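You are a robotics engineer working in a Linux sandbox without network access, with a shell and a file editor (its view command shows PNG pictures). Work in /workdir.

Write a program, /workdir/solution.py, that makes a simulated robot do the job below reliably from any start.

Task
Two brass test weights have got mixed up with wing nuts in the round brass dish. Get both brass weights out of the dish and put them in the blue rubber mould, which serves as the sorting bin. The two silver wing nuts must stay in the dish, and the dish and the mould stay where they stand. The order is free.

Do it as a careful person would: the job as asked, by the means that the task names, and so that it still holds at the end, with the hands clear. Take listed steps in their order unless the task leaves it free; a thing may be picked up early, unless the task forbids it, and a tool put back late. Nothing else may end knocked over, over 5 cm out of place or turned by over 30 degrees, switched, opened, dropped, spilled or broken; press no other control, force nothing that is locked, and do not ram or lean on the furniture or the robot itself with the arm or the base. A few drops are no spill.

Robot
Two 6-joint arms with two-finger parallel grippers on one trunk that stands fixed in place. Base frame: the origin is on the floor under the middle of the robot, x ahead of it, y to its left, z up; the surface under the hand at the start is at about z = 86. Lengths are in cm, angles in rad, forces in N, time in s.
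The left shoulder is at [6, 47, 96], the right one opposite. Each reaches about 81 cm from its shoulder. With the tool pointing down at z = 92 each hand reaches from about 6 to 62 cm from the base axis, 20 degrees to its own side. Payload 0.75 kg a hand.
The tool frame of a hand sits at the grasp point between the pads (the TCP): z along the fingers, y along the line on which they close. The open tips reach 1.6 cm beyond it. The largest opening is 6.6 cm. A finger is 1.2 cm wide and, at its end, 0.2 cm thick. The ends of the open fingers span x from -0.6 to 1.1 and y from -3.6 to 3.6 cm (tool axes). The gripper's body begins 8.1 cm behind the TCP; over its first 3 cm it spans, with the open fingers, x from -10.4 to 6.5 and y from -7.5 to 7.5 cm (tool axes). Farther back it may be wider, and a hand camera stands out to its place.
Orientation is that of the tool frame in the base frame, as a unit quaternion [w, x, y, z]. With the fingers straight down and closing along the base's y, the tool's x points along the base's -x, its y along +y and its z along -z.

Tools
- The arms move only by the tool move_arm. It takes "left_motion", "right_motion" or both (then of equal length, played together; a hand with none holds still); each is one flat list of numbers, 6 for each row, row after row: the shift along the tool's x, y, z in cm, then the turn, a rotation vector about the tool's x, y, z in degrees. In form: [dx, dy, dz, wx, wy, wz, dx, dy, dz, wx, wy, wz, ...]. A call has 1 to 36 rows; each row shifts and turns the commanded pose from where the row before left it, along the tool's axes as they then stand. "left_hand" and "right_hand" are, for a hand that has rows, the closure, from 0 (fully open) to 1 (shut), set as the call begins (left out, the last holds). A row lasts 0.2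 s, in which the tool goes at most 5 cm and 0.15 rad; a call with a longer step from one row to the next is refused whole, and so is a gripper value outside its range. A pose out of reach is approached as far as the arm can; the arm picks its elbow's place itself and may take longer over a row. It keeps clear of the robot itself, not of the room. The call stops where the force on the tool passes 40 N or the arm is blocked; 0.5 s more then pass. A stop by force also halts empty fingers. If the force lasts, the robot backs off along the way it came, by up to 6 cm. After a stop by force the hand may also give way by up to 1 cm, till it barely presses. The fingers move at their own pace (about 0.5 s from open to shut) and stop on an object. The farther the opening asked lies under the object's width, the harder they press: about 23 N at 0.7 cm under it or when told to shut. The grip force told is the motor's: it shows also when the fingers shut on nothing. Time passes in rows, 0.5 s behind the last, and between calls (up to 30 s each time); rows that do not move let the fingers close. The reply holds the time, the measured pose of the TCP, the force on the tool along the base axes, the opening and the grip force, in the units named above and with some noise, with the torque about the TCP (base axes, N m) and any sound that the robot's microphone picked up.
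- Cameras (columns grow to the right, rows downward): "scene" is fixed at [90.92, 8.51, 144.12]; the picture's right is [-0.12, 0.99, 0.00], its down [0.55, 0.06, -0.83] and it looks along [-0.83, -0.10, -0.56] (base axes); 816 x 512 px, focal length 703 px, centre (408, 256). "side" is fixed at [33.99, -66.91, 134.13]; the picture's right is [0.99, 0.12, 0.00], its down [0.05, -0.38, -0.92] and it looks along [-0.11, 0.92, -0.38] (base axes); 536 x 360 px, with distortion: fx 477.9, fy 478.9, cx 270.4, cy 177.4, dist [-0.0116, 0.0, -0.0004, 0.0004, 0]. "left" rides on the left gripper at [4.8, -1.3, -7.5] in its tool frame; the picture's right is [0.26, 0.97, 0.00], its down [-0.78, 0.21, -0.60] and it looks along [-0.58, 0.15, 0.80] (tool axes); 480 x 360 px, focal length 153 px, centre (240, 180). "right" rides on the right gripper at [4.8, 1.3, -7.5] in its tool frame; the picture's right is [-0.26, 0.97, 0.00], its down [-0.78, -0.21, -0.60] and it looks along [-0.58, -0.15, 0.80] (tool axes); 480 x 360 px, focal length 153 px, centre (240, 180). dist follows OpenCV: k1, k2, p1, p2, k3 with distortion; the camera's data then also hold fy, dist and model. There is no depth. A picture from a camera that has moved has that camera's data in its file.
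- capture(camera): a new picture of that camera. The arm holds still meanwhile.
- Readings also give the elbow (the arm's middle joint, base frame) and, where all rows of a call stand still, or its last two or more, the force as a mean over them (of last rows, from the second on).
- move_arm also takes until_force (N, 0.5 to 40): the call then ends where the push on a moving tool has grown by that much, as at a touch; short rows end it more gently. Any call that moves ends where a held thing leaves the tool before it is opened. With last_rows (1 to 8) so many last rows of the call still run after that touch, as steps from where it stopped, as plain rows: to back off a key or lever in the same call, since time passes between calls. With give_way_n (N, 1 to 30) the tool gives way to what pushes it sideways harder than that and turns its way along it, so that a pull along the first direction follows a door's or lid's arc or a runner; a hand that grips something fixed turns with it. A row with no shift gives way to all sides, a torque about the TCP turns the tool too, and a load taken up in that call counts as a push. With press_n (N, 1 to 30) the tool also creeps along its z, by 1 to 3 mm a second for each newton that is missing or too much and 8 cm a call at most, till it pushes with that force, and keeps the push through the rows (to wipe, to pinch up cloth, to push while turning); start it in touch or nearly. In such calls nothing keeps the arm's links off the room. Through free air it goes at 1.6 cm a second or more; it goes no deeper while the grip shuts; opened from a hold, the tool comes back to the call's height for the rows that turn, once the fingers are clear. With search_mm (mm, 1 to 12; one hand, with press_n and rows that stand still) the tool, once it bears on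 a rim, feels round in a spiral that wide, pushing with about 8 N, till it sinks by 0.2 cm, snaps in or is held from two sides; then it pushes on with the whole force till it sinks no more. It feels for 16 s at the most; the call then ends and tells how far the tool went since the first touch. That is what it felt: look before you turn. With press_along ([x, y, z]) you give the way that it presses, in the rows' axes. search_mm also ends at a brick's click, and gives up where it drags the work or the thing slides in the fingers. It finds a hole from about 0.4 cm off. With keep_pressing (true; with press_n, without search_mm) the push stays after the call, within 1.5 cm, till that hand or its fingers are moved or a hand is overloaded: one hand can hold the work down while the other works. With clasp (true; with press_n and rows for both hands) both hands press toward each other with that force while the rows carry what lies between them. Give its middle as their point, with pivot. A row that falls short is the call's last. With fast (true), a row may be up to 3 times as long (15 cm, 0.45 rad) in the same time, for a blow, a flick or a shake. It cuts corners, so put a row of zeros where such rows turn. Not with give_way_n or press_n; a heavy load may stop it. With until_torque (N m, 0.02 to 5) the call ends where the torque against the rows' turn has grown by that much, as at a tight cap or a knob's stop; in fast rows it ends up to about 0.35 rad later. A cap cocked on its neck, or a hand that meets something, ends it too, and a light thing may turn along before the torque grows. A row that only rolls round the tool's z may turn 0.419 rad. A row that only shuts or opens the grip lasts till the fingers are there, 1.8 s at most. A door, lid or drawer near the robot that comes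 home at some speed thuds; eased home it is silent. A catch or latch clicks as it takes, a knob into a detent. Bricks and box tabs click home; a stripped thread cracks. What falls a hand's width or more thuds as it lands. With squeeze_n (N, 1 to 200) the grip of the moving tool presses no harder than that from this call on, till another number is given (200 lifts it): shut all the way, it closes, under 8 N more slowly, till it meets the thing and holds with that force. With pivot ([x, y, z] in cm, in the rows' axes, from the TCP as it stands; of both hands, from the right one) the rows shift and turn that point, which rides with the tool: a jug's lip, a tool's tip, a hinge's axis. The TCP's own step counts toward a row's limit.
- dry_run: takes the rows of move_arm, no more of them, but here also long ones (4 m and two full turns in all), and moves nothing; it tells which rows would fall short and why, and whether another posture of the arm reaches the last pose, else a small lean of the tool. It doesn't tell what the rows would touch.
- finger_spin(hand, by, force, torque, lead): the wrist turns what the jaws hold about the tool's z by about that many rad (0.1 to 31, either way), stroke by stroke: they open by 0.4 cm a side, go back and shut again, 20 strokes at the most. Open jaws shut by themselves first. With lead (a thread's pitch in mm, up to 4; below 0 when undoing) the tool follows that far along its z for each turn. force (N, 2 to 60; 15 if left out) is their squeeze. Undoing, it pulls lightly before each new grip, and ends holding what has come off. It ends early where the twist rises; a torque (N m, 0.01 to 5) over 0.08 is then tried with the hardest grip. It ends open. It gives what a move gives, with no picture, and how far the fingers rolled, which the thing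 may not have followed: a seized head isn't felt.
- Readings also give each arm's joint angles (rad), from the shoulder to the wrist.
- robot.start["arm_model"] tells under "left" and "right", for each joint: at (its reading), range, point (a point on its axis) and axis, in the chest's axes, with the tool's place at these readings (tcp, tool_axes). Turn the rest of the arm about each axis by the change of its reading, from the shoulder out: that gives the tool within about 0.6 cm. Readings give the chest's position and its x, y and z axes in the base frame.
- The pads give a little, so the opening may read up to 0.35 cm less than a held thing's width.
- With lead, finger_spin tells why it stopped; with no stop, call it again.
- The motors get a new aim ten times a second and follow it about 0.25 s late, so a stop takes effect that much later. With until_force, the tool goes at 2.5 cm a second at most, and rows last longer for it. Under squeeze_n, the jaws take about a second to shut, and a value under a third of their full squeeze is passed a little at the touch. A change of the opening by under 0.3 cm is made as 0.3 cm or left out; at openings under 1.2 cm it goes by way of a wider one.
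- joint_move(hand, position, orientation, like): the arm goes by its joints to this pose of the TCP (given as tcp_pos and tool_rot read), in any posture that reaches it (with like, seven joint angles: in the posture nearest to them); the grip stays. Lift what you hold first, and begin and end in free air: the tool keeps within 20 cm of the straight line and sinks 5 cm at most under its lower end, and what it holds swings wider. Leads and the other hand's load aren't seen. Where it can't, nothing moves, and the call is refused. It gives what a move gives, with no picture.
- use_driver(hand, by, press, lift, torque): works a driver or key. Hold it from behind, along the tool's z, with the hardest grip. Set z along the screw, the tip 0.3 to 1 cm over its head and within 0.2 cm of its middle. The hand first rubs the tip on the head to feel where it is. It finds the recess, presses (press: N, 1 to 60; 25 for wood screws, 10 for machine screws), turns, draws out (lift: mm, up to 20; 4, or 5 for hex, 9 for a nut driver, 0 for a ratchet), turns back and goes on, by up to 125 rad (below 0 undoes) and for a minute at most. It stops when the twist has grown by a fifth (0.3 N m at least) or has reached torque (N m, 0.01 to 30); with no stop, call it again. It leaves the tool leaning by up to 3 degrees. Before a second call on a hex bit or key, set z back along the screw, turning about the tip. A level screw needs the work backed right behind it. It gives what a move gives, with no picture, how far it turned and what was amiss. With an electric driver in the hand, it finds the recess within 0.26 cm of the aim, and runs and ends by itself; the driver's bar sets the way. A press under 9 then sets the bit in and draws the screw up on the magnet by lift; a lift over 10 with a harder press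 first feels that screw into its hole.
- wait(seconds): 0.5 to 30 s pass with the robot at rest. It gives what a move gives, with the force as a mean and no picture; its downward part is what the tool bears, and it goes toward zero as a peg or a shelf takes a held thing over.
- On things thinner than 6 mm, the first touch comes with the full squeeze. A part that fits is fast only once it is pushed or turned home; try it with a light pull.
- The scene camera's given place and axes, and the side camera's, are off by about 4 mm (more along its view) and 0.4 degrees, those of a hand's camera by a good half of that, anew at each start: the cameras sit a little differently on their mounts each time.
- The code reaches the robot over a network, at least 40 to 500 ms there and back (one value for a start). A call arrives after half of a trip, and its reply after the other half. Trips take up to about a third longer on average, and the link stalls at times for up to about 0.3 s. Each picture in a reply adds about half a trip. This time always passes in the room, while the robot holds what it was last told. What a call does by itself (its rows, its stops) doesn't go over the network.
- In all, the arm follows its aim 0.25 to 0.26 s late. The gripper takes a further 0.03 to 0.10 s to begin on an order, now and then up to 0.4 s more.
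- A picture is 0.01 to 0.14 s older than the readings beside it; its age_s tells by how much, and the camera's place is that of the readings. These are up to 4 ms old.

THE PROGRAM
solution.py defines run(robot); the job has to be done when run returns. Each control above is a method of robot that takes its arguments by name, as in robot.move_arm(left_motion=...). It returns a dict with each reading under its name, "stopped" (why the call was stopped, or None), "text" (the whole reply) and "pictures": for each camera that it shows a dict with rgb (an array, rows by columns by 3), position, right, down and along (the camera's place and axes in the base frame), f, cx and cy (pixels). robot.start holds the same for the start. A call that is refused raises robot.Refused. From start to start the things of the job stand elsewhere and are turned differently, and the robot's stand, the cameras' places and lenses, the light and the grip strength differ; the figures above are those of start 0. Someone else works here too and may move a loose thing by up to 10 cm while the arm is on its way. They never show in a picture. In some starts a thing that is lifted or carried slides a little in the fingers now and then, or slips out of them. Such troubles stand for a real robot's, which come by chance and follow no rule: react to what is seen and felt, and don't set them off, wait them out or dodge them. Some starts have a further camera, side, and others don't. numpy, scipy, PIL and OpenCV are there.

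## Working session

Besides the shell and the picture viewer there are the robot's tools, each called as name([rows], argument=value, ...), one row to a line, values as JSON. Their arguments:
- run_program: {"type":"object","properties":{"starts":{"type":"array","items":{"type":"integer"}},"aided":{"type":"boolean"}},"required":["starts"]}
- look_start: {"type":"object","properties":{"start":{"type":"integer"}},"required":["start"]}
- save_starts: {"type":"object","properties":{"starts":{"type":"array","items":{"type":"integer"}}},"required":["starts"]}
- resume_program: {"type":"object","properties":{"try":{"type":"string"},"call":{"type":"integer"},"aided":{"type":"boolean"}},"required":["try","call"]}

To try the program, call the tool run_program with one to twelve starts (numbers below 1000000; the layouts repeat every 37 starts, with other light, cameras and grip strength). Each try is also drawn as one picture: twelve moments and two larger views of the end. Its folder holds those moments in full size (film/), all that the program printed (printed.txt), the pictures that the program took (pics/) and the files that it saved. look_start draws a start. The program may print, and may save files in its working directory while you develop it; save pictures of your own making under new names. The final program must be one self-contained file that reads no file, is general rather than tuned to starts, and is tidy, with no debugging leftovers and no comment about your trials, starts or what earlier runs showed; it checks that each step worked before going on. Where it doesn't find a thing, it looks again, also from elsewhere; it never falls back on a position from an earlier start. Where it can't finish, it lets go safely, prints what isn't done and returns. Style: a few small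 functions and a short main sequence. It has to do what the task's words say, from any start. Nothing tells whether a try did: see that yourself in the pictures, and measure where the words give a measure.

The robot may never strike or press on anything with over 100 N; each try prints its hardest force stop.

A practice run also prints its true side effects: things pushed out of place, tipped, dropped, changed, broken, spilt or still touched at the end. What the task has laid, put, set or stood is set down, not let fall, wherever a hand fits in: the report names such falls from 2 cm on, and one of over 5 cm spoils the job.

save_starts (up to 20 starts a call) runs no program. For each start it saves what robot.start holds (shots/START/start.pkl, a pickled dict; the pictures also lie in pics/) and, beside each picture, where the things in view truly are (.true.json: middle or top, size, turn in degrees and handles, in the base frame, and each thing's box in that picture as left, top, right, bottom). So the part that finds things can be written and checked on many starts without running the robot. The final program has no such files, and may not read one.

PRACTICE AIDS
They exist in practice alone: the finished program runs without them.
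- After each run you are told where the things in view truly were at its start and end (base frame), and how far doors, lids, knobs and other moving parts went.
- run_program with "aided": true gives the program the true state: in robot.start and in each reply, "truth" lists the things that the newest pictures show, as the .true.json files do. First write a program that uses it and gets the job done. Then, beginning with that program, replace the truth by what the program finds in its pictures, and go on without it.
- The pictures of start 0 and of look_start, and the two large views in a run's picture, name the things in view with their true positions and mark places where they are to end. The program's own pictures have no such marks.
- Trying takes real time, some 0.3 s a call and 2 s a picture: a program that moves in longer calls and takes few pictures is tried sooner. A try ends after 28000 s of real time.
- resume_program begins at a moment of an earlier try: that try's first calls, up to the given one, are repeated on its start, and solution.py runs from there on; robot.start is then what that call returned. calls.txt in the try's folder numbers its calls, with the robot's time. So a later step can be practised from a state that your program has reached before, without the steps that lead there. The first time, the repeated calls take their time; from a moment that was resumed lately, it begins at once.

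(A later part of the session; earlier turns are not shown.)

```bash
cd /workdir; ls; ls dev runs; sed -n 1,330p dev/main.py
```

```text
dev
pics
runs
shots
solution.py
start0
dev:
a.png
b.png
collect1.py
crop.py
data.py
fit0.py
lag.py
layouts.py
main.py
perc.py
sheet.py
summ.py
t1.py
t2.py
t3.py
t4.py
t5.py
t6.py
t7.py
t8.py
t9.py
util.py
v1.py
v2.py
v3.py
v4.py
v5.py
v6.py

runs:
003_start7
004_start3
005_start0
005_start1
005_start10
005_start2
005_start24
005_start7
006_start0
007_start0
007_start24
008_start0
009_start3
010_start3
010_start40
"""Sort the two brass weights out of the dish into the blue mould.

Things are found by laying their outlines on the edges in the pictures. Each hand picture also
levels the arm's own pose against the dish or the mould. Lengths are in cm, angles in rad.
"""
import copy
from dataclasses import dataclass

import cv2
import numpy as np
from scipy.spatial.transform import Rotation
import pickle  # DBG
np.set_printoptions(precision=2, suppress=True, linewidth=200)  # DBG
LOG, MOVES = [], []  # DBG

UP = np.array([0.0, 0.0, 1.0])
BENCH = 86.0
WORK_MIDDLE, WORK_RADIUS = np.array([48.0, 0.0]), 45.0
SIZES = {"large": (1.3, 2.5, 3.6), "small": (1.1, 2.1, 3.2)}  # radius, height of the body, whole height
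NUT_TOP = 88.1

HANDS = ("left", "right")
ARM_LENGTH, HAND_LENGTH, FULL_OPENING = 59.8, 20.0, 6.6
# How far each joint's command has to lead it against friction, turning down and up, and how far that may vary.
LEADS = np.array([(-3, -28, -10, -3, -6, -3), (3, 5, 10, 2, 6, 2)]) / 1000
LEAD_RANGE = np.array([8, 22, 14, 8, 10, 8]) / 1000
GRIP_POINT = np.array([0.25, 0.0, 0.9])
# Sections through a finger: tool z, least and greatest x, inner and outer face beyond the opening.
FINGER = np.array([(1.6, -0.05, 0.85, 0.0, 0.2), (-3.4, -1.9, 1.95, 0.45, 2.3),
                   (-5.3, -2.7, 2.8, 0.65, 2.55), (-6.4, -2.5, 2.6, 0.7, 2.6)])
PITCHES = np.radians(np.arange(-30, 61, 5))
HOVER = 6.5
VESSEL_MATCH, WEIGHT_MATCH = 0.7, 0.55


class Setback(Exception):
    """A step did not work out, so the robot has to look and plan again."""


# ---------------------------------------------------------------- geometry

def unit(v):
    return v / (np.linalg.norm(v, axis=-1, keepdims=True) + 1e-9)


def dot(a, b):
    return (a * b).sum(-1)


def vec(x, y, z):
    return np.stack(np.broadcast_arrays(x, y, z), -1).astype(float)


def apart(a, b):
    return np.linalg.norm(a[..., :2] - b[..., :2], axis=-1)


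def heading(angle):
    return vec(np.cos(angle), np.sin(angle), 0)


def ring(count):
    return np.linspace(0, 2 * np.pi, count, endpoint=False)


def grid(*values):
    return np.stack(np.meshgrid(*values, indexing="ij"), -1).reshape(-1, len(values)).astype(float)


def pairs(a, b):
    return np.c_[np.repeat(a, len(b), 0), np.tile(b.reshape(len(b), -1), (len(a), 1))]


def disc(middle, radius, step):
    offsets = grid(*[np.arange(-radius, radius + step, step)] * 2)
    return middle[:2] + offsets[np.linalg.norm(offsets, axis=1) <= radius]


def at_height(points, eye, z):
    """Where the lines of sight from the eye to the points pass the height z."""
    return points + (eye - points) * ((z - points[..., 2]) / (eye - points)[..., 2])[..., None]


def tool_rotation(yaw, pitch):
    """Fingers down, closing level, with their tips swung out by pitch toward yaw."""
    return Rotation.from_euler("ZY", vec(yaw, np.pi - pitch, 0)[..., :2]).as_matrix()


def turn_between(before, after):
    return Rotation.from_matrix(after @ before.T).as_rotvec()


def tilt_of(level):
    """A level is the error of a pose reading: height, tilt about x, tilt about y."""
    return Rotation.from_rotvec(vec(level[..., 1], level[..., 2], 0)).as_matrix()


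# ---------------------------------------------------------------- shapes

def join(*parts):
    """An outline: points and the steps along it there, of no length where they are hidden."""
    points, steps = zip(*[np.broadcast_arrays(p, s * np.asarray(shown)[..., None]) for p, s, shown in parts])
    return np.concatenate(points, -2), np.concatenate(steps, -2)


def finger_points(width, depths):
    x0, x1, inner, outer = (np.interp(-depths, -FINGER[:, 0], FINGER[:, i]) for i in range(1, 5))
    one = np.stack([vec(x, width / 2 + y, depths) for x in (x0, x1) for y in (inner, outer)])
    return np.stack([one, one * [1, -1, 1]])


HAND_BODY = np.r_[grid((-2, 2), np.linspace(-7.5, 7.5, 7), [-7.8]),
                  grid(np.linspace(-10.4, -4, 4), (-2.2, 2.2), [-8.5]),
                  grid([5.3], (-2.4, 0, 2.4), [-6.9]), grid([6.5], (-2.4, 0, 2.4), [-8.2])]


class Vessel:
    """An open container with a rounded rectangle for its plan; the pose is x, y and, unless round, a turn."""

    def __init__(self, pose):
        self.pose, self.middle = pose, vec(*pose[:2], self.floor)
        self.axes = heading(pose[2:].sum() + np.array([0, np.pi / 2]))

    def outside(self, points):
        beyond = abs((points[..., :2] - self.pose[:2]) @ self.axes[:, :2].T) - self.half + self.corner
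        return np.linalg.norm(np.maximum(beyond, 0), axis=-1) + np.minimum(beyond.max(-1), 0) - self.corner

    def contour(self, z, inset=0.0):
        out = heading(ring(40) + 0.01)[:, :2]
        return (np.sign(out) * (self.half - self.corner) + (self.corner - inset) * out) @ self.axes + vec(*self.pose[:2], z)

    def hull(self):
        return np.r_[self.contour(BENCH), self.contour(self.rim)]


class Dish(Vessel):
    name, colour, turns = "dish", "brass", np.zeros((1, 0))
    half, corner, wall, floor, rim, floor_radius = np.array([6.8, 6.8]), 6.8, 0.15, 86.4, 91.6, 6.35

    @classmethod
    def outline(cls, poses, eye):
        out = heading(ring(48))
        around = np.cross(UP, out)
        middle = vec(poses[:, :1], poses[:, 1:2], cls.rim)
        floor = middle + cls.floor_radius * out + (cls.floor - cls.rim) * UP
        return join((middle + cls.corner * out, around, True),
                    (floor, around, apart(at_height(floor, eye, cls.rim), middle) < cls.corner - cls.wall))


class Mould(Vessel):
    name, colour, turns = "mould", "blue", ring(20) / 2
    half, corner, wall, floor, rim = np.array([6.5, 3.75]), 1.0, 0.5, 86.5, 91.0

    @classmethod
    def outline(cls, poses, eye):
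        long, short = heading(poses[:, 2:]), heading(poses[:, 2:] + np.pi / 2)
        middle = vec(poses[:, :1], poses[:, 1:2], BENCH)
        parts = []
        for out, along, (reach, length) in ((short, long, cls.half[::-1]), (long, short, cls.half)):
            for side in (out, -out):
                foot = middle + reach * side + np.arange(1 - length, length - 0.9)[:, None] * along
                top = foot + (cls.rim - BENCH) * UP
                parts += [(top, along, True), (top - cls.wall * side, along, True),
                          (foot, along, dot(side, eye - foot) > 0)]
        return join(*parts)


@dataclass
class Weight:
    """A cylinder with a knob; middle is that of the cylinder and axis points to the knob."""
    size: str
    middle: np.ndarray
    axis: np.ndarray
    score: float = 0.0

    @property
    def upright(self):
        return self.axis[2] > 0.7

    def moved(self, shift, rot=np.eye(3)):
        return Weight(self.size, rot @ self.middle + shift, rot @ self.axis, self.score)

    def hull(self):
        radius, body, height = SIZES[self.size]
        out = heading(ring(12))
        shape = np.r_[radius * out, radius * out + body * UP, 0.5 * out + height * UP] - body / 2 * UP
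        return self.middle + Rotation.align_vectors(self.axis, UP)[0].apply(shape)

    def outline(self, poses, eye):
        radius, body, height = SIZES[self.size]
        axis = unit(poses[:, None, 3:])
        foot = poses[:, None, :3] - body / 2 * axis
        across = unit(np.cross(axis, eye - foot))
        near = np.cross(across, axis)
        eye_out, eye_up = dot(near, eye - foot), dot(axis, eye - foot)
        cos, sin = np.cos(ring(20)), np.sin(ring(20))
        out = cos[:, None] * near + sin[:, None] * across
        around = np.cross(axis, out) * np.pi / 10
        side_shown, cone_shown = cos * eye_out > radius, 0.55 * cos * eye_out + eye_up > body
        knob_shown = (eye_up > body - 0.8 * eye_out) & ((cos > 0) | (eye_up > height))
        parts = [(foot + radius * out, radius * around, side_shown | (eye_up < 0)),
                 (foot + radius * out + body * axis, radius * around, side_shown | cone_shown),
                 (foot + 0.5 * out + height * axis, 0.5 * around, knob_shown)]
        for start, rise, widening, count in ((0, body, 0, 6), (body, 0.45, 0.5 - radius, 3)):
            cosine = np.clip((radius + widening / rise * (eye_up - start)) / (eye_out + 1e-6), -1, 1)[..., None]
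            for side in (across, -across):
                limb = cosine * near + np.sqrt(1 - cosine ** 2) * side
                step = (widening * limb + rise * axis) / count
                points = foot + radius * limb + start * axis + (np.arange(count)[:, None] + 0.5) * step
                parts.append((points, step, abs(cosine[..., 0]) < 0.8))
        return join(*parts)


# ---------------------------------------------------------------- seeing

class View:
    """A picture with its camera. Pixels are complex numbers, column + 1j * row."""

    def __init__(self, picture):
        rgb, self.f = picture["rgb"], picture["f"]
        self.centre = complex(picture["cx"] - 0.5, picture["cy"] - 0.5)
        if "dist" in picture:
            lens = np.array([[self.f, 0, picture["cx"]], [0, picture["fy"], picture["cy"]], [0, 0, 1]])
            ideal = np.array([lens[0], [0, self.f, picture["cy"]], lens[2]])
            rgb = cv2.undistort(rgb, lens, np.array(picture["dist"], float), None, ideal)
        self.rgb = rgb  # DBG
        self.eye = np.array(picture["position"], float)
        self.axes = np.array([picture["right"], picture["down"], picture["along"]], float)
        self.pivot, self.level, self.slack = self.eye, np.zeros(3), np.array([0.4, 0.007, 0.007])
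        self.light = cv2.GaussianBlur(np.log(rgb.astype(np.float32) + 25), (0, 0), 0.8)
        slope = (cv2.Sobel(self.light, -1, 1, 0) + 1j * cv2.Sobel(self.light, -1, 0, 1)) / 8
        size = np.linalg.norm(slope, axis=-1)
        field = (slope ** 2).sum(-1) / (size + 1e-4) / (cv2.GaussianBlur(size, (0, 0), 3) + 0.02)
        self.field = np.dstack([field.real, field.imag]).astype(np.float32)  # edges, by their doubled angle
        self.clear, self.blurred = np.ones(size.shape, np.float32), {}
        smooth = cv2.GaussianBlur(rgb, (0, 0), 1).astype(np.float32) / 255
        hue, saturation, value = cv2.split(cv2.cvtColor(smooth, cv2.COLOR_RGB2HSV))
        red, _, blue = cv2.split(smooth)
        self.masks = {"blue": (abs(hue - 200) < 17) & (saturation > 0.35) & (value > 0.15),
                      "brass": (abs(hue - 42) < 16) & (saturation > 0.5) & (value > 0.1),
                      "silver": blue > np.where(red < 0.75, 0.78, 1.02) * red}

    def levelled(self, level):
        turn = tilt_of(level) @ tilt_of(self.level).T
        view = copy.copy(self)
        view.level, view.pivot = level, self.pivot + (level - self.level)[..., :1] * UP
        view.eye = view.pivot + turn @ (self.eye - self.pivot)
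        view.axes = self.axes @ np.swapaxes(turn, -1, -2)
        if level.ndim > 1:
            view.eye = view.eye[:, None]
        return view

    def without(self, mask, margin=2):
        view = copy.copy(self)
        view.clear = self.clear * (1 - cv2.dilate(np.float32(mask), np.ones((2 * margin + 1,) * 2)))
        view.blurred = {}
        return view

    def project(self, points):
        local = (points - self.eye) @ np.swapaxes(self.axes, -1, -2)
        return self.centre + self.f * (local[..., 0] + 1j * local[..., 1]) / np.maximum(local[..., 2], 1e-3)

    def cover(self, points):
        """The pixels that the convex hull of the points covers."""
        pixels = self.project(points.reshape(-1, 3))
        corners = np.clip(np.c_[pixels.real, pixels.imag], -3000, 3000).round().astype(np.int32)
        return cv2.fillConvexPoly(np.zeros_like(self.clear), cv2.convexHull(corners), 1) > 0

    def sample(self, image, pixels):
        flat = pixels.reshape(len(pixels), -1)
        x, y = (np.clip(part, -9, 9999).astype(np.float32) for part in (flat.real, flat.imag))
        return cv2.remap(np.float32(image), x, y, cv2.INTER_LINEAR).reshape(pixels.shape + image.shape[2:])

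    def shows(self, mask, points):
        return self.sample(mask * self.clear, self.project(points)) > 0.5

    def trace(self, outline):
        points, steps = outline
        pixels = self.project(points)
        along = self.project(points + 0.01 * steps) - pixels
        return pixels, 1j * np.exp(1j * np.angle(along)), np.minimum(100 * abs(along), 8)

    def edge(self, pixels, normals, blur):
        if blur not in self.blurred:
            field = self.field * self.clear[..., None]
            self.blurred[blur] = cv2.GaussianBlur(field, (0, 0), blur) * (1 + blur ** 2 / 2) ** 0.5
        field, doubled = self.sample(self.blurred[blur], pixels), normals ** 2
        return field[..., 0] * doubled.real + field[..., 1] * doubled.imag

    def match(self, outline, blur, least):
        """Mean edge strength along an outline, marked down where under the least share of it is in view."""
        pixels, normals, lengths = self.trace(outline)
        seen = lengths * self.sample(self.clear, pixels)
        total = dot(np.minimum(self.edge(pixels, normals, blur), 1.2), seen)
        return total / np.maximum(seen.sum(-1), least * lengths.sum(-1) + 1)


def likely_poses(view, outline, poses, blur, spacing, least):
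    parts = np.array_split(poses, len(poses) // 1000 + 1)
    values = np.concatenate([view.match(outline(part, view.eye), blur, least) for part in parts])
    found = []
    while len(found) < 16 and np.isfinite(values.max()):
        found.append(poses[values.argmax()])
        values[np.linalg.norm(poses - found[-1], axis=1) < spacing] = -np.inf
    return np.array(found)


def align(view, outline, guesses, spread, widest, least):
    """Pull each guess and the view's level onto the nearest edges; give the best level, pose and match."""
    def trace(states):
        seen = view.levelled(states[:, :3])
        return seen.trace(outline(states[:, 3:], seen.eye))

    first = pairs(view.level[None], guesses)
    states, stiffness = first.copy(), 1 / np.square(spread)
    for width in np.r_[np.geomspace(widest, 1, 4 + int(widest)), 1, 1]:
        pixels, normals, lengths = trace(states)
        offsets = np.linspace(-2, 2, 21) * width
        strength = view.edge(pixels[..., None] + offsets * normals[..., None], normals[..., None], 0.6 if width < 4 else 1.5)
        pull = np.maximum(strength, 0) ** 3 * np.exp(-0.5 * (offsets / width) ** 2)
        shift = dot(pull, offsets) / (pull.sum(-1) + 1e-9)
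        trust = lengths / 5 * np.minimum(pull.max(-1), 0.5) / (width ** 2 + 2 * shift ** 2)
        slopes = np.stack([((trace(states + step)[0] - pixels) / normals).real * 1e4
                           for step in 1e-4 * np.eye(len(spread))], 1)
        normal = slopes * trust[:, None] @ slopes.transpose(0, 2, 1) + np.diag(stiffness)
        push = dot(slopes, (trust * shift)[:, None]) - stiffness * (states - first)
        states += np.linalg.solve(normal, push[..., None])[..., 0]
    seen = view.levelled(states[:, :3])
    scores = seen.match(outline(states[:, 3:], seen.eye), 0.6, least)
    return states[scores.argmax(), :3], states[scores.argmax(), 3:], scores.max()
```

```bash
cd /workdir; sed -n 330,620p dev/main.py
```

```text
    return states[scores.argmax(), :3], states[scores.argmax(), 3:], scores.max()


RIGID = np.full(3, 1e-4)


def find_vessel(view, kind, near, reach):
    """The vessel, the view levelled against it and the match; the vessel is None where it isn't seen."""
    places = disc(near, reach, 0.6)
    mouths = places[:, None] + disc(np.zeros(2), kind.half[1], kind.half[1] / 3)
    places = places[view.shows(view.masks[kind.colour], vec(mouths[..., 0], mouths[..., 1], kind.rim)).mean(1) > 0.15]
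    if len(places):
        guesses = likely_poses(view, kind.outline, pairs(places, kind.turns), 5.0, 1.0, 0.4)
        level, pose, score = align(view, kind.outline, guesses, np.r_[view.slack, 2, 2, 0.2][:3 + guesses.shape[1]], 6, 0.4)
        print(f"      {kind.name} {pose} level {level[0]:.2f} {np.degrees(level[1:]).round(1)} score {score:.2f}")  # DBG
        if score > VESSEL_MATCH:
            return kind(pose), view.levelled(level), score
    return None, view, 0.0


def fit_weight(view, size, places, floor, lying):
    radius, body, _ = SIZES[size]
    weight = Weight(size, vec(*places[0], floor), UP)
    middles = vec(*places.T, floor + (radius if lying else body / 2))
    middles = middles[view.shows(1, middles)]
    if len(middles):
        guesses = likely_poses(view, weight.outline, pairs(middles, heading(ring(18)) if lying else UP[None]), 1.5, 0.6, 0.8)
        _, pose, score = align(view, weight.outline, guesses, np.r_[RIGID, 0.5, 0.5, 0.1, [0.2 if lying else 0.02] * 3], 2, 0.8)
        weight = Weight(size, pose[:3], unit(pose[3:]), score - 0.1 * lying)
    return weight


def find_weights(view, sizes, places, floor):
    """The weights that stand or lie at any of the places, the clearest first."""
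    if not len(places) or not sizes:
        return []
    fits = [fit_weight(view, size, places, floor, lying) for size in sizes for lying in (False, True)]
    best = max(fits, key=lambda weight: weight.score)
    print("      weights", [round(float(w.score), 2) for w in fits], best.size, best.middle, best.axis)  # DBG
    if best.score < WEIGHT_MATCH:
        return []
    return [best] + find_weights(view.without(view.cover(best.hull())), [s for s in sizes if s != best.size], places, floor)


def track_weight(view, weight, slack, rise, lean):
    """The weight as this view shows it, close to where it is expected."""
    steps = np.arange(-slack, slack + 0.1, 0.2)
    poses = pairs(weight.middle + grid(steps, steps, (-rise, 0, rise)), weight.axis[None])
    guesses = likely_poses(view, weight.outline, poses, 1.5, 0.3, 0.6)
    _, pose, score = align(view, weight.outline, guesses, np.r_[RIGID, 0.5, 0.5, rise, [lean] * 3], 3, 0.6)
    print(f"      track {weight.size} by {pose[:3] - weight.middle} axis {unit(pose[3:])} score {score:.2f}")  # DBG
    return Weight(weight.size, pose[:3], unit(pose[3:]), score)


def find_nuts(view):
    """Points on the silver things in a view that shows only the inside of the dish."""
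    rows, columns = np.nonzero(cv2.erode(view.masks["silver"] * view.clear, np.ones((2, 2))))
    rays = vec(columns - view.centre.real, rows - view.centre.imag, view.f) @ view.axes
    return np.unique(np.round(at_height(view.eye + rays, view.eye, NUT_TOP - 0.6) * 2) / 2, axis=0)


def bare_wood(view, vessels):
    """The pixels that look like the bench top round the vessels."""
    points = np.concatenate([v.contour(BENCH, -gap) for v in vessels for gap in (3, 5, 7)])
    samples = view.sample(view.light, view.project(points[view.shows(1, points)].reshape(-1, 3))) if view.shows(1, points).any() else np.zeros((0, 3))
    samples = samples[(samples[:, 0] - samples[:, 2] > 0.15) & (samples[:, 0] > 4.8)]
    if len(samples) < 10:
        return np.zeros(view.clear.shape, bool)
    change = cv2.medianBlur(view.light, 5) - np.median(samples, 0)
    return (np.ptp(change, axis=-1) < 0.25) & (change.mean(-1) > -0.5)


def mount_error(view, pos, rot, width):
    """How far a hand camera sits from its given place, told by the fingers' inner edges."""
    edges = finger_points(width, np.linspace(1.6, -2.0, 12))[:, ::2]
    tips = np.linspace(edges[:, 0, 0], edges[:, 1, 0], 6, axis=1)
    lines = [line[1:-1] for line in (*edges[0], *edges[1], *tips)]

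    def outline(shifts, _):
        return join(*[(pos + (line - shifts[:, None]) @ rot.T, rot @ (line[1] - line[0]), True) for line in lines])

    _, shift, score = align(view, outline, grid(*[(-0.2, 0, 0.2)] * 3), np.r_[RIGID, 0.3, 0.3, 0.3], 4, 1)
    return shift if score > 0.6 else np.zeros(3)


# ---------------------------------------------------------------- moving

class Chain:
    """The joints of an arm, from its model."""

    def __init__(self, model, chest):
        self.used = np.any(model["axis"], axis=1)
        self.at, self.axes, self.points = (np.array(model[key], float)[self.used] for key in ("at", "axis", "point"))
        self.chest, self.tcp = np.array(chest, float), np.array(model["tcp"], float)
        self.tool = Rotation.from_matrix(np.transpose(model["tool_axes"])).as_matrix()

    def forward(self, angles):
        """The tool's position and rotation, and how they change with each joint."""
        rot, shift, axes, points = np.eye(3), self.chest, [], []
        for axis, point, turn in zip(unit(self.axes), self.points, angles - self.at):
            axes.append(rot @ axis)
            points.append(rot @ point + shift)
            step = cv2.Rodrigues(axes[-1] * turn)[0]
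            rot, shift = step @ rot, step @ (shift - points[-1]) + points[-1]
        pos = rot @ self.tcp + shift
        return pos, rot @ self.tool, np.c_[np.cross(axes, pos - np.array(points)), axes].T

    def inverse(self, pos, rot, angles):
        for _ in range(8):
            at, turned, slopes = self.forward(angles)
            step = np.linalg.lstsq(slopes, np.r_[pos - at, turn_between(turned, rot)], rcond=1e-4)[0]
            angles = angles + step / max(abs(step).max() / 0.15, 1)
        return angles


class Arm:
    """One arm. Its poses are true ones: the readings, corrected by the level from its last picture."""

    def __init__(self, robot, name):
        self.robot, self.name = robot, name
        self.chain = Chain(robot.start["arm_model"][name], robot.start["chest position"])
        self.shoulder = self.chain.chest + self.chain.points[1]
        self.reply, self.level, self.holding, self.parked = robot.start, np.zeros(3), None, False
        self.command, self.leads = self.reading(), LEADS.copy()
        self.mount = mount_error(View(robot.start["pictures"][name]), *self.reading(), self.width)

    @property
    def width(self):
        return self.reply[f"{self.name}_gripper_width"]

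    def reading(self):
        rot = Rotation.from_quat(np.roll(self.reply[f"{self.name}_tool_rot"], -1)).as_matrix()
        return np.array(self.reply[f"{self.name}_tcp_pos"], float), rot

    def angles(self):
        return self.chain.inverse(*self.reading(), np.array(self.reply[f"{self.name}_joint angles"])[self.chain.used])

    def pose(self):
        pos, rot = self.reading()
        return pos + self.level[0] * UP, tilt_of(self.level) @ rot

    def as_read(self, pos, rot):
        return pos - self.level[0] * UP, tilt_of(self.level).T @ rot

    def bearing(self, point):
        return np.arctan2(point[1] - self.shoulder[1], point[0] - self.shoulder[0])

    def stretch(self, pos, rot):
        pos, rot = self.as_read(pos, rot)
        return np.linalg.norm(pos - HAND_LENGTH * rot[..., 2] - self.shoulder, axis=-1)

    def least_pitch(self, point):
        fits = self.stretch(point, tool_rotation(self.bearing(point), PITCHES)) < ARM_LENGTH - 1
        return max(PITCHES[fits].min(initial=PITCHES[-1]), 0.0)

    def within_reach(self, pos, rot):
        wrist = pos - HAND_LENGTH * rot[:, 2] - self.shoulder
        excess = np.linalg.norm(wrist[:2]) - np.sqrt(ARM_LENGTH ** 2 - wrist[2] ** 2)
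        return pos - max(excess, 0) * unit(wrist * [1, 1, 0])

    def view(self):
        view = View(self.robot.capture(camera=self.name)["pictures"][self.name])
        pos, rot = self.reading()
        view.eye, view.pivot, view.slack = view.eye + rot @ self.mount, pos, np.array([0.5, 0.05, 0.05])
        for finger in finger_points(self.width, FINGER[:, 0]):
            view = view.without(view.cover(pos + finger @ rot.T), 3)
        return view.levelled(self.level)

    def send(self, rows, **options):
        self.reply = self.robot.move_arm(**{f"{self.name}_motion": np.ravel(rows).tolist()}, **options)
        if self.reply["stopped"]:
            self.command = self.reading()
            print(self.reply["text"])  # DBG
            raise Setback(f"the {self.name} arm stopped: {self.reply['stopped']}")
        if self.holding and self.width < 1.0:
            raise Setback("the weight slipped out")

    def row_to(self, pos, rot):
        """Rows that take the commanded pose there."""
        start, turned = self.command
        shift, turn = pos - start, turn_between(turned, rot)
        count = int(max(np.linalg.norm(shift) / 4.8, np.linalg.norm(turn) / 0.145)) + 1
        frames = Rotation.from_rotvec(np.arange(count)[:, None] * turn / count).as_matrix() @ turned
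        self.command = pos, rot
        return np.c_[shift @ frames, np.degrees(turn @ frames)] / count

    def glide(self, pos, rot, step):
        """Go along a straight line. Each joint is commanded ahead by what its friction holds it back."""
        (start, turned), (pos, rot) = self.reading(), self.as_read(pos, rot)
        turn = turn_between(turned, rot)
        count = int(max(np.linalg.norm(pos - start) / step, np.linalg.norm(turn) / 0.1)) + 1
        angles = since = self.angles()
        lead = np.clip(self.chain.inverse(*self.command, angles) - angles, *self.leads)
        way, rows = np.zeros(6), []
        for share in np.arange(1, count + 1) / count:
            frame = cv2.Rodrigues(share * turn)[0] @ turned
            angles = self.chain.inverse(self.within_reach(start + share * (pos - start), frame), frame, angles)
            moving = abs(angles - since) > 0.002
            way, since = np.where(moving, np.sign(angles - since), way), np.where(moving, angles, since)
            lead = np.select([way < 0, way > 0], self.leads, lead)
            rows.extend(self.row_to(*self.chain.forward(angles + lead)[:2]))
        self.parked = False
        for first in range(0, len(rows), 36):
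            self.send(rows[first:first + 36])
        learned = self.leads + 0.6 * (angles - self.angles()) * [way < 0, way > 0]
        self.leads = np.clip(learned, LEADS - LEAD_RANGE, LEADS + LEAD_RANGE)
        MOVES.append((self.name, pos - start, self.reading()[0] - self.within_reach(pos, rot), way, angles - self.angles(), self.leads, self.reply["clock"]))  # DBG

    def rise(self, z):
        pos, rot = self.pose()
        if pos[2] < z - 0.5:
            self.glide(vec(*pos[:2], z), rot, 1.0)

    def travel(self, pos, rot, height):
        """Cross at no less than the height to above the pose."""
        self.rise(height)
        self.glide(vec(*pos[:2], max(pos[2], height)), rot, 2.0 if self.holding else 3.0)

    def settle(self, pos, rot, tolerance):
        goal = self.within_reach(*self.as_read(pos, rot))
        errs = []  # DBG
        for _ in range(4):
            if np.linalg.norm(goal - self.reading()[0]) > tolerance or np.linalg.norm(turn_between(self.pose()[1], rot)) > 0.04:
                self.glide(pos, rot, 0.8)
                errs.append(str(self.reading()[0] - goal))  # DBG
        print(f"    settle z {self.pose()[0][2]:.2f}", *errs)  # DBG

    def grip(self, width):
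        self.holding = None
        self.send(np.zeros((3, 6)), **{f"{self.name}_hand": float(np.clip(1 - width / FULL_OPENING, 0, 1))})

    def park(self):
        if not self.parked:
            place = vec(24, 0.7 * self.shoulder[1], 108)
            self.travel(place, tool_rotation(self.bearing(place), 0.0), 103)
            self.parked = True


# ---------------------------------------------------------------- planning

@dataclass
class Choice:
    """A pose of the tool with its opening, and how much speaks against it."""
    cost: float
    pos: np.ndarray
    rot: np.ndarray
    width: float
    pitch: float
    info: object = None  # DBG


class Scene:
    """What has been seen of the bench."""

    def __init__(self):
        self.vessels, self.weights, self.nuts, self.bare = {}, {}, np.zeros((0, 3)), {}

    def vessel_at(self, point):
        return next((vessel for vessel in self.vessels.values() if vessel.outside(point) < 0), None)

    def floor_at(self, point):
        vessel = self.vessel_at(point)
        return vessel.floor if vessel else BENCH

    def is_sorted(self, size):
        return size in self.weights and self.vessel_at(self.weights[size].middle) is self.vessels[Mould]

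    def update(self, vessel):
        """Take a vessel's new pose; what was in it goes along."""
        old = self.vessels.get(type(vessel), vessel)
        shift = vessel.middle - old.middle
        self.weights = {size: w.moved(shift) if old.outside(w.middle) < 0 else w for size, w in self.weights.items()}
        if isinstance(vessel, Dish):
            self.nuts = self.nuts + shift
        self.vessels[type(vessel)] = vessel

    def remember_bare(self, name, view):
        wood = bare_wood(view, self.vessels.values())
        self.bare[name] = view, wood, wood | np.any([view.cover(v.hull()) for v in self.vessels.values()], 0)

    def seen_bare(self, points):
        return np.any([view.shows(wood, points) for view, wood, _ in self.bare.values()], 0)

    def seen_free(self, points):
        return np.any([view.shows(low, points) for view, _, low in self.bare.values()], 0)

    def only(self, view, vessel):
        """The view cut down to the inside of a vessel or, for None, to the open bench."""
        if vessel:
            return view.without(~view.cover(vessel.contour(vessel.rim, vessel.wall + 0.15)), 1)
        return view.without(np.any([view.cover(v.hull()) for v in self.vessels.values()], 0), 1)
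```

```bash
cd /workdir; sed -n 620,1000p dev/main.py
```

```text
        return view.without(np.any([view.cover(v.hull()) for v in self.vessels.values()], 0), 1)

    def clearance(self, points, target, size):
        """The least gap between each set of points and everything but the weight of this size."""
        z = points[..., 2]
        gaps = [z - self.floor_at(target) + 0.4]
        for vessel in self.vessels.values():
            outside = vessel.outside(points)
            gaps.append(np.maximum(-outside - vessel.wall if vessel.outside(target) < 0 else outside, z - vessel.rim))
        posts = [(nut, 0.35, NUT_TOP) for nut in self.nuts if apart(nut, target) < 6]
        for other in self.weights.values():
            if other.size != size and apart(other.middle, target) < 9:
                radius, body, height = SIZES[other.size]
                for along, wide in ((-0.3 * body, radius), (0.3 * body, radius), (height - body / 2 - 0.3, 0.5)):
                    place = other.middle + along * other.axis
                    posts.append((place, wide, place[2] + 0.3 * body * other.axis[2] + wide * (1 - other.axis[2])))
        gaps += [np.maximum(apart(points, place) - radius, z - top) for place, radius, top in posts]
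        return np.min(gaps, axis=(0, 2))

    def choices(self, arm, size, target, pos, turns, width, extra, load=np.zeros((0, 3))):
        """The best of the tool poses at each pitch; turns holds their yaws and pitches."""
        rot = tool_rotation(*turns.T)
        stretch = arm.stretch(pos, rot)
        cost = (extra + (turns[:, 1] / 0.45) ** 2 + 0.2 * (turns[:, 0] - arm.bearing(target)) ** 2
                + 0.5 * np.maximum(stretch - ARM_LENGTH + 2, 0) ** 2)
        index = np.nonzero((stretch < ARM_LENGTH - 0.4) & (cost < 40))[0][:30000]
        if not len(index):
            return []
        pos, rot, turns, cost = pos[index], rot[index], turns[index], cost[index]
        shape = np.r_[HAND_BODY, finger_points(width, np.arange(1.6, -5.5, -0.5)).reshape(-1, 3), load]
        points = pos[:, None] + shape @ rot.transpose(0, 2, 1)
        gap = self.clearance(points, target, size)
        body = points[:, :len(HAND_BODY)]
        unseen = (~self.seen_free(body) * np.clip(BENCH + 14 - body[..., 2], 0, 2)).sum(1)
        cost = cost + 10 * np.maximum(0.8 - gap, 0) ** 2 + np.minimum(0.4 * unseen, 4)
        best = [np.where(turns[:, 1] == pitch, cost, np.inf).argmin() for pitch in np.unique(turns[:, 1])]
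        return sorted((Choice(cost[i], pos[i], rot[i], width, turns[i, 1]
                              , f"{arm.name} cost {cost[i]:.1f} yaw {np.degrees(turns[i, 0] - arm.bearing(target)):.0f} pitch {np.degrees(turns[i, 1]):.0f} gap {gap[i]:.2f} unseen {unseen[i]:.1f} stretch {arm.stretch(pos[i], rot[i]):.1f} pos {pos[i]}"  # DBG
                              ) for i in best), key=lambda choice: choice.cost)


def grasps(scene, arm, weight):
    """Ways to take a weight round its body or, where it lies, also by its two ends."""
    radius, body, height = SIZES[weight.size]
    bearing = arm.bearing(weight.middle)
    if weight.upright:
        ways = [(bearing + np.radians(np.arange(-90, 91, 7.5)), weight.middle + 0.3 * UP, 2 * radius, 0)]
    else:
        along = np.arctan2(weight.axis[1], weight.axis[0]) - bearing
        ways = [([bearing + (along + np.pi / 2) % np.pi - np.pi / 2], weight.middle + 0.1 * UP, 2 * radius, 0),
                ([bearing + along % np.pi - np.pi / 2], weight.middle + (height - body) / 2 * weight.axis, height, 3)]
    found = []
    for yaws, point, span, extra in ways:
        turns = grid(yaws, PITCHES)
        pos = point - tool_rotation(*turns.T) @ GRIP_POINT
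        for play in (1.6, 1.1):
            found += scene.choices(arm, weight.size, weight.middle, pos, turns, span + play, extra + 2 * (1.6 - play))
    return sorted(found, key=lambda choice: choice.cost)


def in_hand(weight, pos, rot):
    return weight.moved(-rot.T @ pos, rot.T)


def set_downs(scene, arm, held, span, spots):
    """Ways to set a held weight down at one of the spots; one that stood is kept upright."""
    target = spots[0]
    turns = grid(arm.bearing(target) + np.radians(np.arange(-90, 91, 10)), PITCHES)
    rot = tool_rotation(*turns.T)
    lean = np.arccos(np.clip(rot[:, 2] @ held.axis, -1, 1)) if held.axis[2] < -0.4 else 0 * turns[:, 0]
    turns, rot, lean = turns[lean < 0.45], rot[lean < 0.45], lean[lean < 0.45]
    offsets = rot @ held.middle
    offsets[:, 2] = (rot[:, 2] @ held.hull().T).min(1)
    pos = (spots[:, None] - offsets).reshape(-1, 3)
    extra = (3 * (spots[:, 2:] - scene.floor_at(target)) + (lean / 0.14) ** 2).ravel()
    load = held.hull()[12:]
    return scene.choices(arm, held.size, target, pos, np.tile(turns, (len(spots), 1)), span + 0.9, extra, load)


def mould_spots(scene):
    """Places on the mould's floor, and just over it, that leave room for another weight."""
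    mould = scene.vessels[Mould]
    spots = grid((2, -2, 2.6, -2.6, 3.3, -3.3, 4, -4), (0, -0.6, 0.6), (0, 0.7))
    return mould.middle + spots @ np.r_[mould.axes, [UP]]


def handover_spot(scene, arms):
    """A bare place on the bench that both arms reach well, or None."""
    spots = grid(np.arange(24, 62, 1.5), np.arange(-24, 25, 1.5), [BENCH])
    around = vec(*disc(np.zeros(2), 7, 1).T, 0)
    bare = scene.seen_bare(spots[:, None] + around)
    room = np.where(bare, 7, np.linalg.norm(around, axis=1)).min(1)
    gap = np.min([vessel.outside(spots) for vessel in scene.vessels.values()], 0)
    reach = np.max([apart(spots, arm.shoulder) for arm in arms], 0)
    cost = (np.maximum(reach - 58, 0) / 6) ** 2 + 0.3 * (7 - room) ** 2 + 0.3 * np.maximum(7 - gap, 0) ** 2
    cost[(room < 3) | (gap < 3.5)] = np.inf
    print(f"    handover {spots[cost.argmin()]} cost {cost.min():.1f} room {room[cost.argmin()]:.1f} gap {gap[cost.argmin()]:.1f}")  # DBG
    return spots[cost.argmin()] if np.isfinite(cost.min()) else None


def best_route(scene, arm, weight, spots):
    """The cost and the grasp of the best way for this arm to bring the weight to one of the spots."""
    best, tried = (np.inf, None), set()
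    for grasp in grasps(scene, arm, weight):
        if grasp.cost < best[0] and grasp.pitch not in tried:
            tried.add(grasp.pitch)
            ways = set_downs(scene, arm, in_hand(weight, grasp.pos, grasp.rot), 2 * SIZES[weight.size][0], spots)
            if ways and grasp.cost + ways[0].cost < best[0]:
                best = grasp.cost + ways[0].cost, grasp
                grasp.info += "\n         -> " + ways[0].info  # DBG
    return best


def plan(scene, arms, weight):
    """The arm, its grasp and, where the other arm has to take over, the spot on the bench for that."""
    routes = [(*best_route(scene, arm, weight, mould_spots(scene)), arm, None) for arm in arms]
    spot = handover_spot(scene, arms) if min(route[0] for route in routes) > 6 else None
    if spot is not None and apart(spot, weight.middle) > 4:
        standing = Weight(weight.size, spot + SIZES[weight.size][1] / 2 * UP, UP)
        for giver, taker in (arms, arms[::-1]):
            cost, grasp = best_route(scene, giver, weight, spot[None])
            routes.append((cost + best_route(scene, taker, standing, mould_spots(scene))[0] + 2, grasp, giver, spot))
    cost, grasp, arm, spot = min(routes, key=lambda route: route[0])
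    print("    routes", [round(float(r[0]), 1) for r in routes], "spot", spot, "\n        ", grasp and grasp.info)  # DBG
    if not np.isfinite(cost):
        raise Setback(f"no arm can bring the {weight.size} weight to the mould")
    return arm, grasp, spot


# ---------------------------------------------------------------- the job

class Job:
    def __init__(self, robot):
        self.robot, self.scene = robot, Scene()
        self.arms = [Arm(robot, name) for name in HANDS]
        self.cameras = [name for name in robot.start["pictures"] if name not in HANDS]
        self.lost_at = None

    def nearest_arm(self, point):
        return min(self.arms, key=lambda arm: apart(arm.shoulder, point))

    def take_turn(self, arm):
        for other in self.arms:
            if other is not arm:
                other.park()

    def fixed_views(self):
        self.take_turn(None)
        return {name: View(self.robot.capture(camera=name)["pictures"][name]) for name in self.cameras}

    def survey(self):
        """Find the dish and the mould with the fixed cameras."""
        views = self.fixed_views()
        for kind in (Dish, Mould):
            for view in views.values():
                vessel, _, score = find_vessel(view, kind, WORK_MIDDLE, WORK_RADIUS)
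                if vessel:
                    self.scene.update(vessel)
                    break
            else:
                raise Setback(f"the {kind.name} is not in sight")
        for name, view in views.items():
            self.scene.remember_bare(name, view)
        return views

    def overlook(self, arm, point, side=0.0):
        """Bring the hand's camera to where it looks down on the point, from the given side."""
        self.take_turn(arm)
        yaw = arm.bearing(point) + side
        pos = vec(*point[:2], BENCH + 13) - 4 * heading(yaw)
        rot = tool_rotation(yaw, min(max(arm.least_pitch(pos), 0.15), 0.5))
        arm.travel(pos, rot, BENCH + (17 if arm.parked else 9.5))
        arm.settle(pos, rot, 1.5)

    def look(self, arm, kind, reach):
        """A hand picture levelled against a vessel, whose pose is renewed from it."""
        vessel, view, _ = find_vessel(arm.view(), kind, self.scene.vessels[kind].middle, reach)
        if vessel is None:
            raise Setback(f"the {kind.name} is no longer where it was")
        self.scene.update(vessel)
        arm.level = view.level
        LOG.append((kind.name, {k: v for k, v in view.__dict__.items() if k in ("rgb", "f", "centre", "eye", "axes", "pivot", "level")}, arm.name, arm.pose(), arm.width, vessel.pose))  # DBG
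        return view

    def inspect(self, arm, kind, side=0.0):
        """See what is in a vessel."""
        print(f"  inspect {kind.name} {arm.name} {side}")  # DBG
        scene = self.scene
        for _ in range(3):
            expected = scene.vessels[kind].middle
            self.overlook(arm, expected, side)
            view = self.look(arm, kind, 13)
            vessel = scene.vessels[kind]
            if apart(vessel.middle, expected) < 3:
                break
        scene.remember_bare(kind.name, view)
        view = scene.only(view, vessel)
        if kind is Dish:
            scene.nuts = find_nuts(view)
            view = view.without(view.masks["silver"])
        scene.weights = {size: w for size, w in scene.weights.items() if vessel.outside(w.middle) > 0}
        places = disc(vessel.middle, 6, 0.33)
        sizes = [size for size in SIZES if size not in scene.weights]
        for weight in find_weights(view, sizes, places[vessel.outside(places) < -vessel.wall - 0.9], vessel.floor):
            scene.weights[weight.size] = weight

    def follow(self, arm, weight):
        """The weight in a new hand picture."""
        vessel = self.scene.vessel_at(weight.middle)
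        view = self.look(arm, type(vessel), 2.5) if vessel else arm.view()
        expected = self.scene.weights[weight.size]
        view = self.scene.only(view, self.scene.vessel_at(expected.middle))
        seen = track_weight(view, expected, 0.6 if vessel else 1.6, 0.1 if vessel else 0.3, 0.02 if weight.upright else 0.1)
        if seen.score < WEIGHT_MATCH - 0.1 or apart(seen.middle, weight.middle) > 2.5:
            raise Setback(f"the {weight.size} weight is no longer where it was")
        self.scene.weights[weight.size] = seen
        return seen

    def pick(self, arm, weight, grasp):
        self.take_turn(arm)
        offset = grasp.pos - weight.middle
        arm.grip(grasp.width)
        arm.travel(grasp.pos + HOVER * UP, grasp.rot, BENCH + (17 if arm.parked else 9.5))
        for height in (HOVER, 3.0, 1.0, 0.0):
            arm.settle(weight.middle + offset + height * UP, grasp.rot, 0.2 + 0.1 * height)
            weight = self.follow(arm, weight)
        miss = arm.pose()[0] - weight.middle - offset
        print(f"    miss {miss}")  # DBG
        if np.linalg.norm(miss) > 0.6:
            raise Setback("the fingers did not get round the weight")
        held = in_hand(weight, *arm.pose())
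        arm.grip(0)
        print(f"    gripped {arm.width} held {held.middle} {held.axis}")  # DBG
        del self.scene.weights[weight.size]
        if not 2 * SIZES[weight.size][0] - 0.6 < arm.width < grasp.width - 0.5:
            arm.grip(grasp.width)
            raise Setback("the grip missed the weight's body")
        arm.holding = held.moved([0, -held.middle[1], 0])
        arm.rise(grasp.pos[2] + HOVER + 0.5)

    def check_hold(self, arm, view):
        """See how the weight sits in the fingers."""
        pos, rot = arm.pose()
        seen = track_weight(view, arm.holding.moved(pos, rot), 0.4, 0.3, 0.15)
        if seen.score > WEIGHT_MATCH:
            arm.holding = in_hand(seen, pos, rot)
        print(f"    hold {arm.holding.middle} {arm.holding.axis} width {arm.width}")  # DBG

    def put(self, arm, spot):
        """Set the held weight down in the mould or at a spot on the bench."""
        scene = self.scene
        for height in (HOVER + 1, HOVER, 3.0, 0.0):
            if height >= HOVER:
                ways = set_downs(scene, arm, arm.holding, arm.width + 0.1, mould_spots(scene) if spot is None else spot[None])
                if not ways:
                    raise Setback("the place is out of reach")
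                way, anchor = ways[0], scene.vessels[Mould].middle
                print("    put", way.info)  # DBG
            pos = way.pos + (scene.vessels[Mould].middle - anchor if spot is None else 0)
            if height > HOVER:
                arm.travel(pos + height * UP, way.rot, pos[2] + HOVER + 0.5)
            arm.settle(pos + height * UP, way.rot, 0.2 + 0.1 * height)
            view = self.look(arm, Mould, 13 if height > HOVER else 2.5) if spot is None else arm.view()
            self.check_hold(arm, view)
        weight = arm.holding.moved(*arm.pose())
        print(f"    release at {weight.middle} {weight.axis} low {weight.hull()[:, 2].min():.2f}")  # DBG
        arm.grip(way.width)
        arm.rise(pos[2] + HOVER + 0.5)
        scene.weights[weight.size] = Weight(weight.size, vec(*weight.middle[:2], scene.floor_at(weight.middle) + SIZES[weight.size][1] / 2), UP)
        if spot is None:
            self.inspect(arm, Mould)


def run(robot):
    job = Job(robot)
    try:  # DBG
        job.survey()
        job.inspect(job.nearest_arm(job.scene.vessels[Dish].middle), Dish)
        for _ in range(5):
            todo = [w for w in job.scene.weights.values() if not job.scene.is_sorted(w.size)]
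            if not todo:
                break
            weight = max(todo, key=lambda w: job.scene.vessel_at(w.middle) is None)
            print(f"TRIP {weight.size} t={job.arms[0].reply['clock']},{job.arms[1].reply['clock']}")  # DBG
            arm, grasp, spot = plan(job.scene, job.arms, weight)
            job.pick(arm, weight, grasp)
            job.put(arm, spot)
    except Setback as e:  # DBG
        print("SETBACK", e)  # DBG
    job.fixed_views()
    print("END", {s: job.scene.is_sorted(s) for s in SIZES})  # DBG
    pickle.dump((LOG, MOVES), open("log.pkl", "wb"))  # DBG
```

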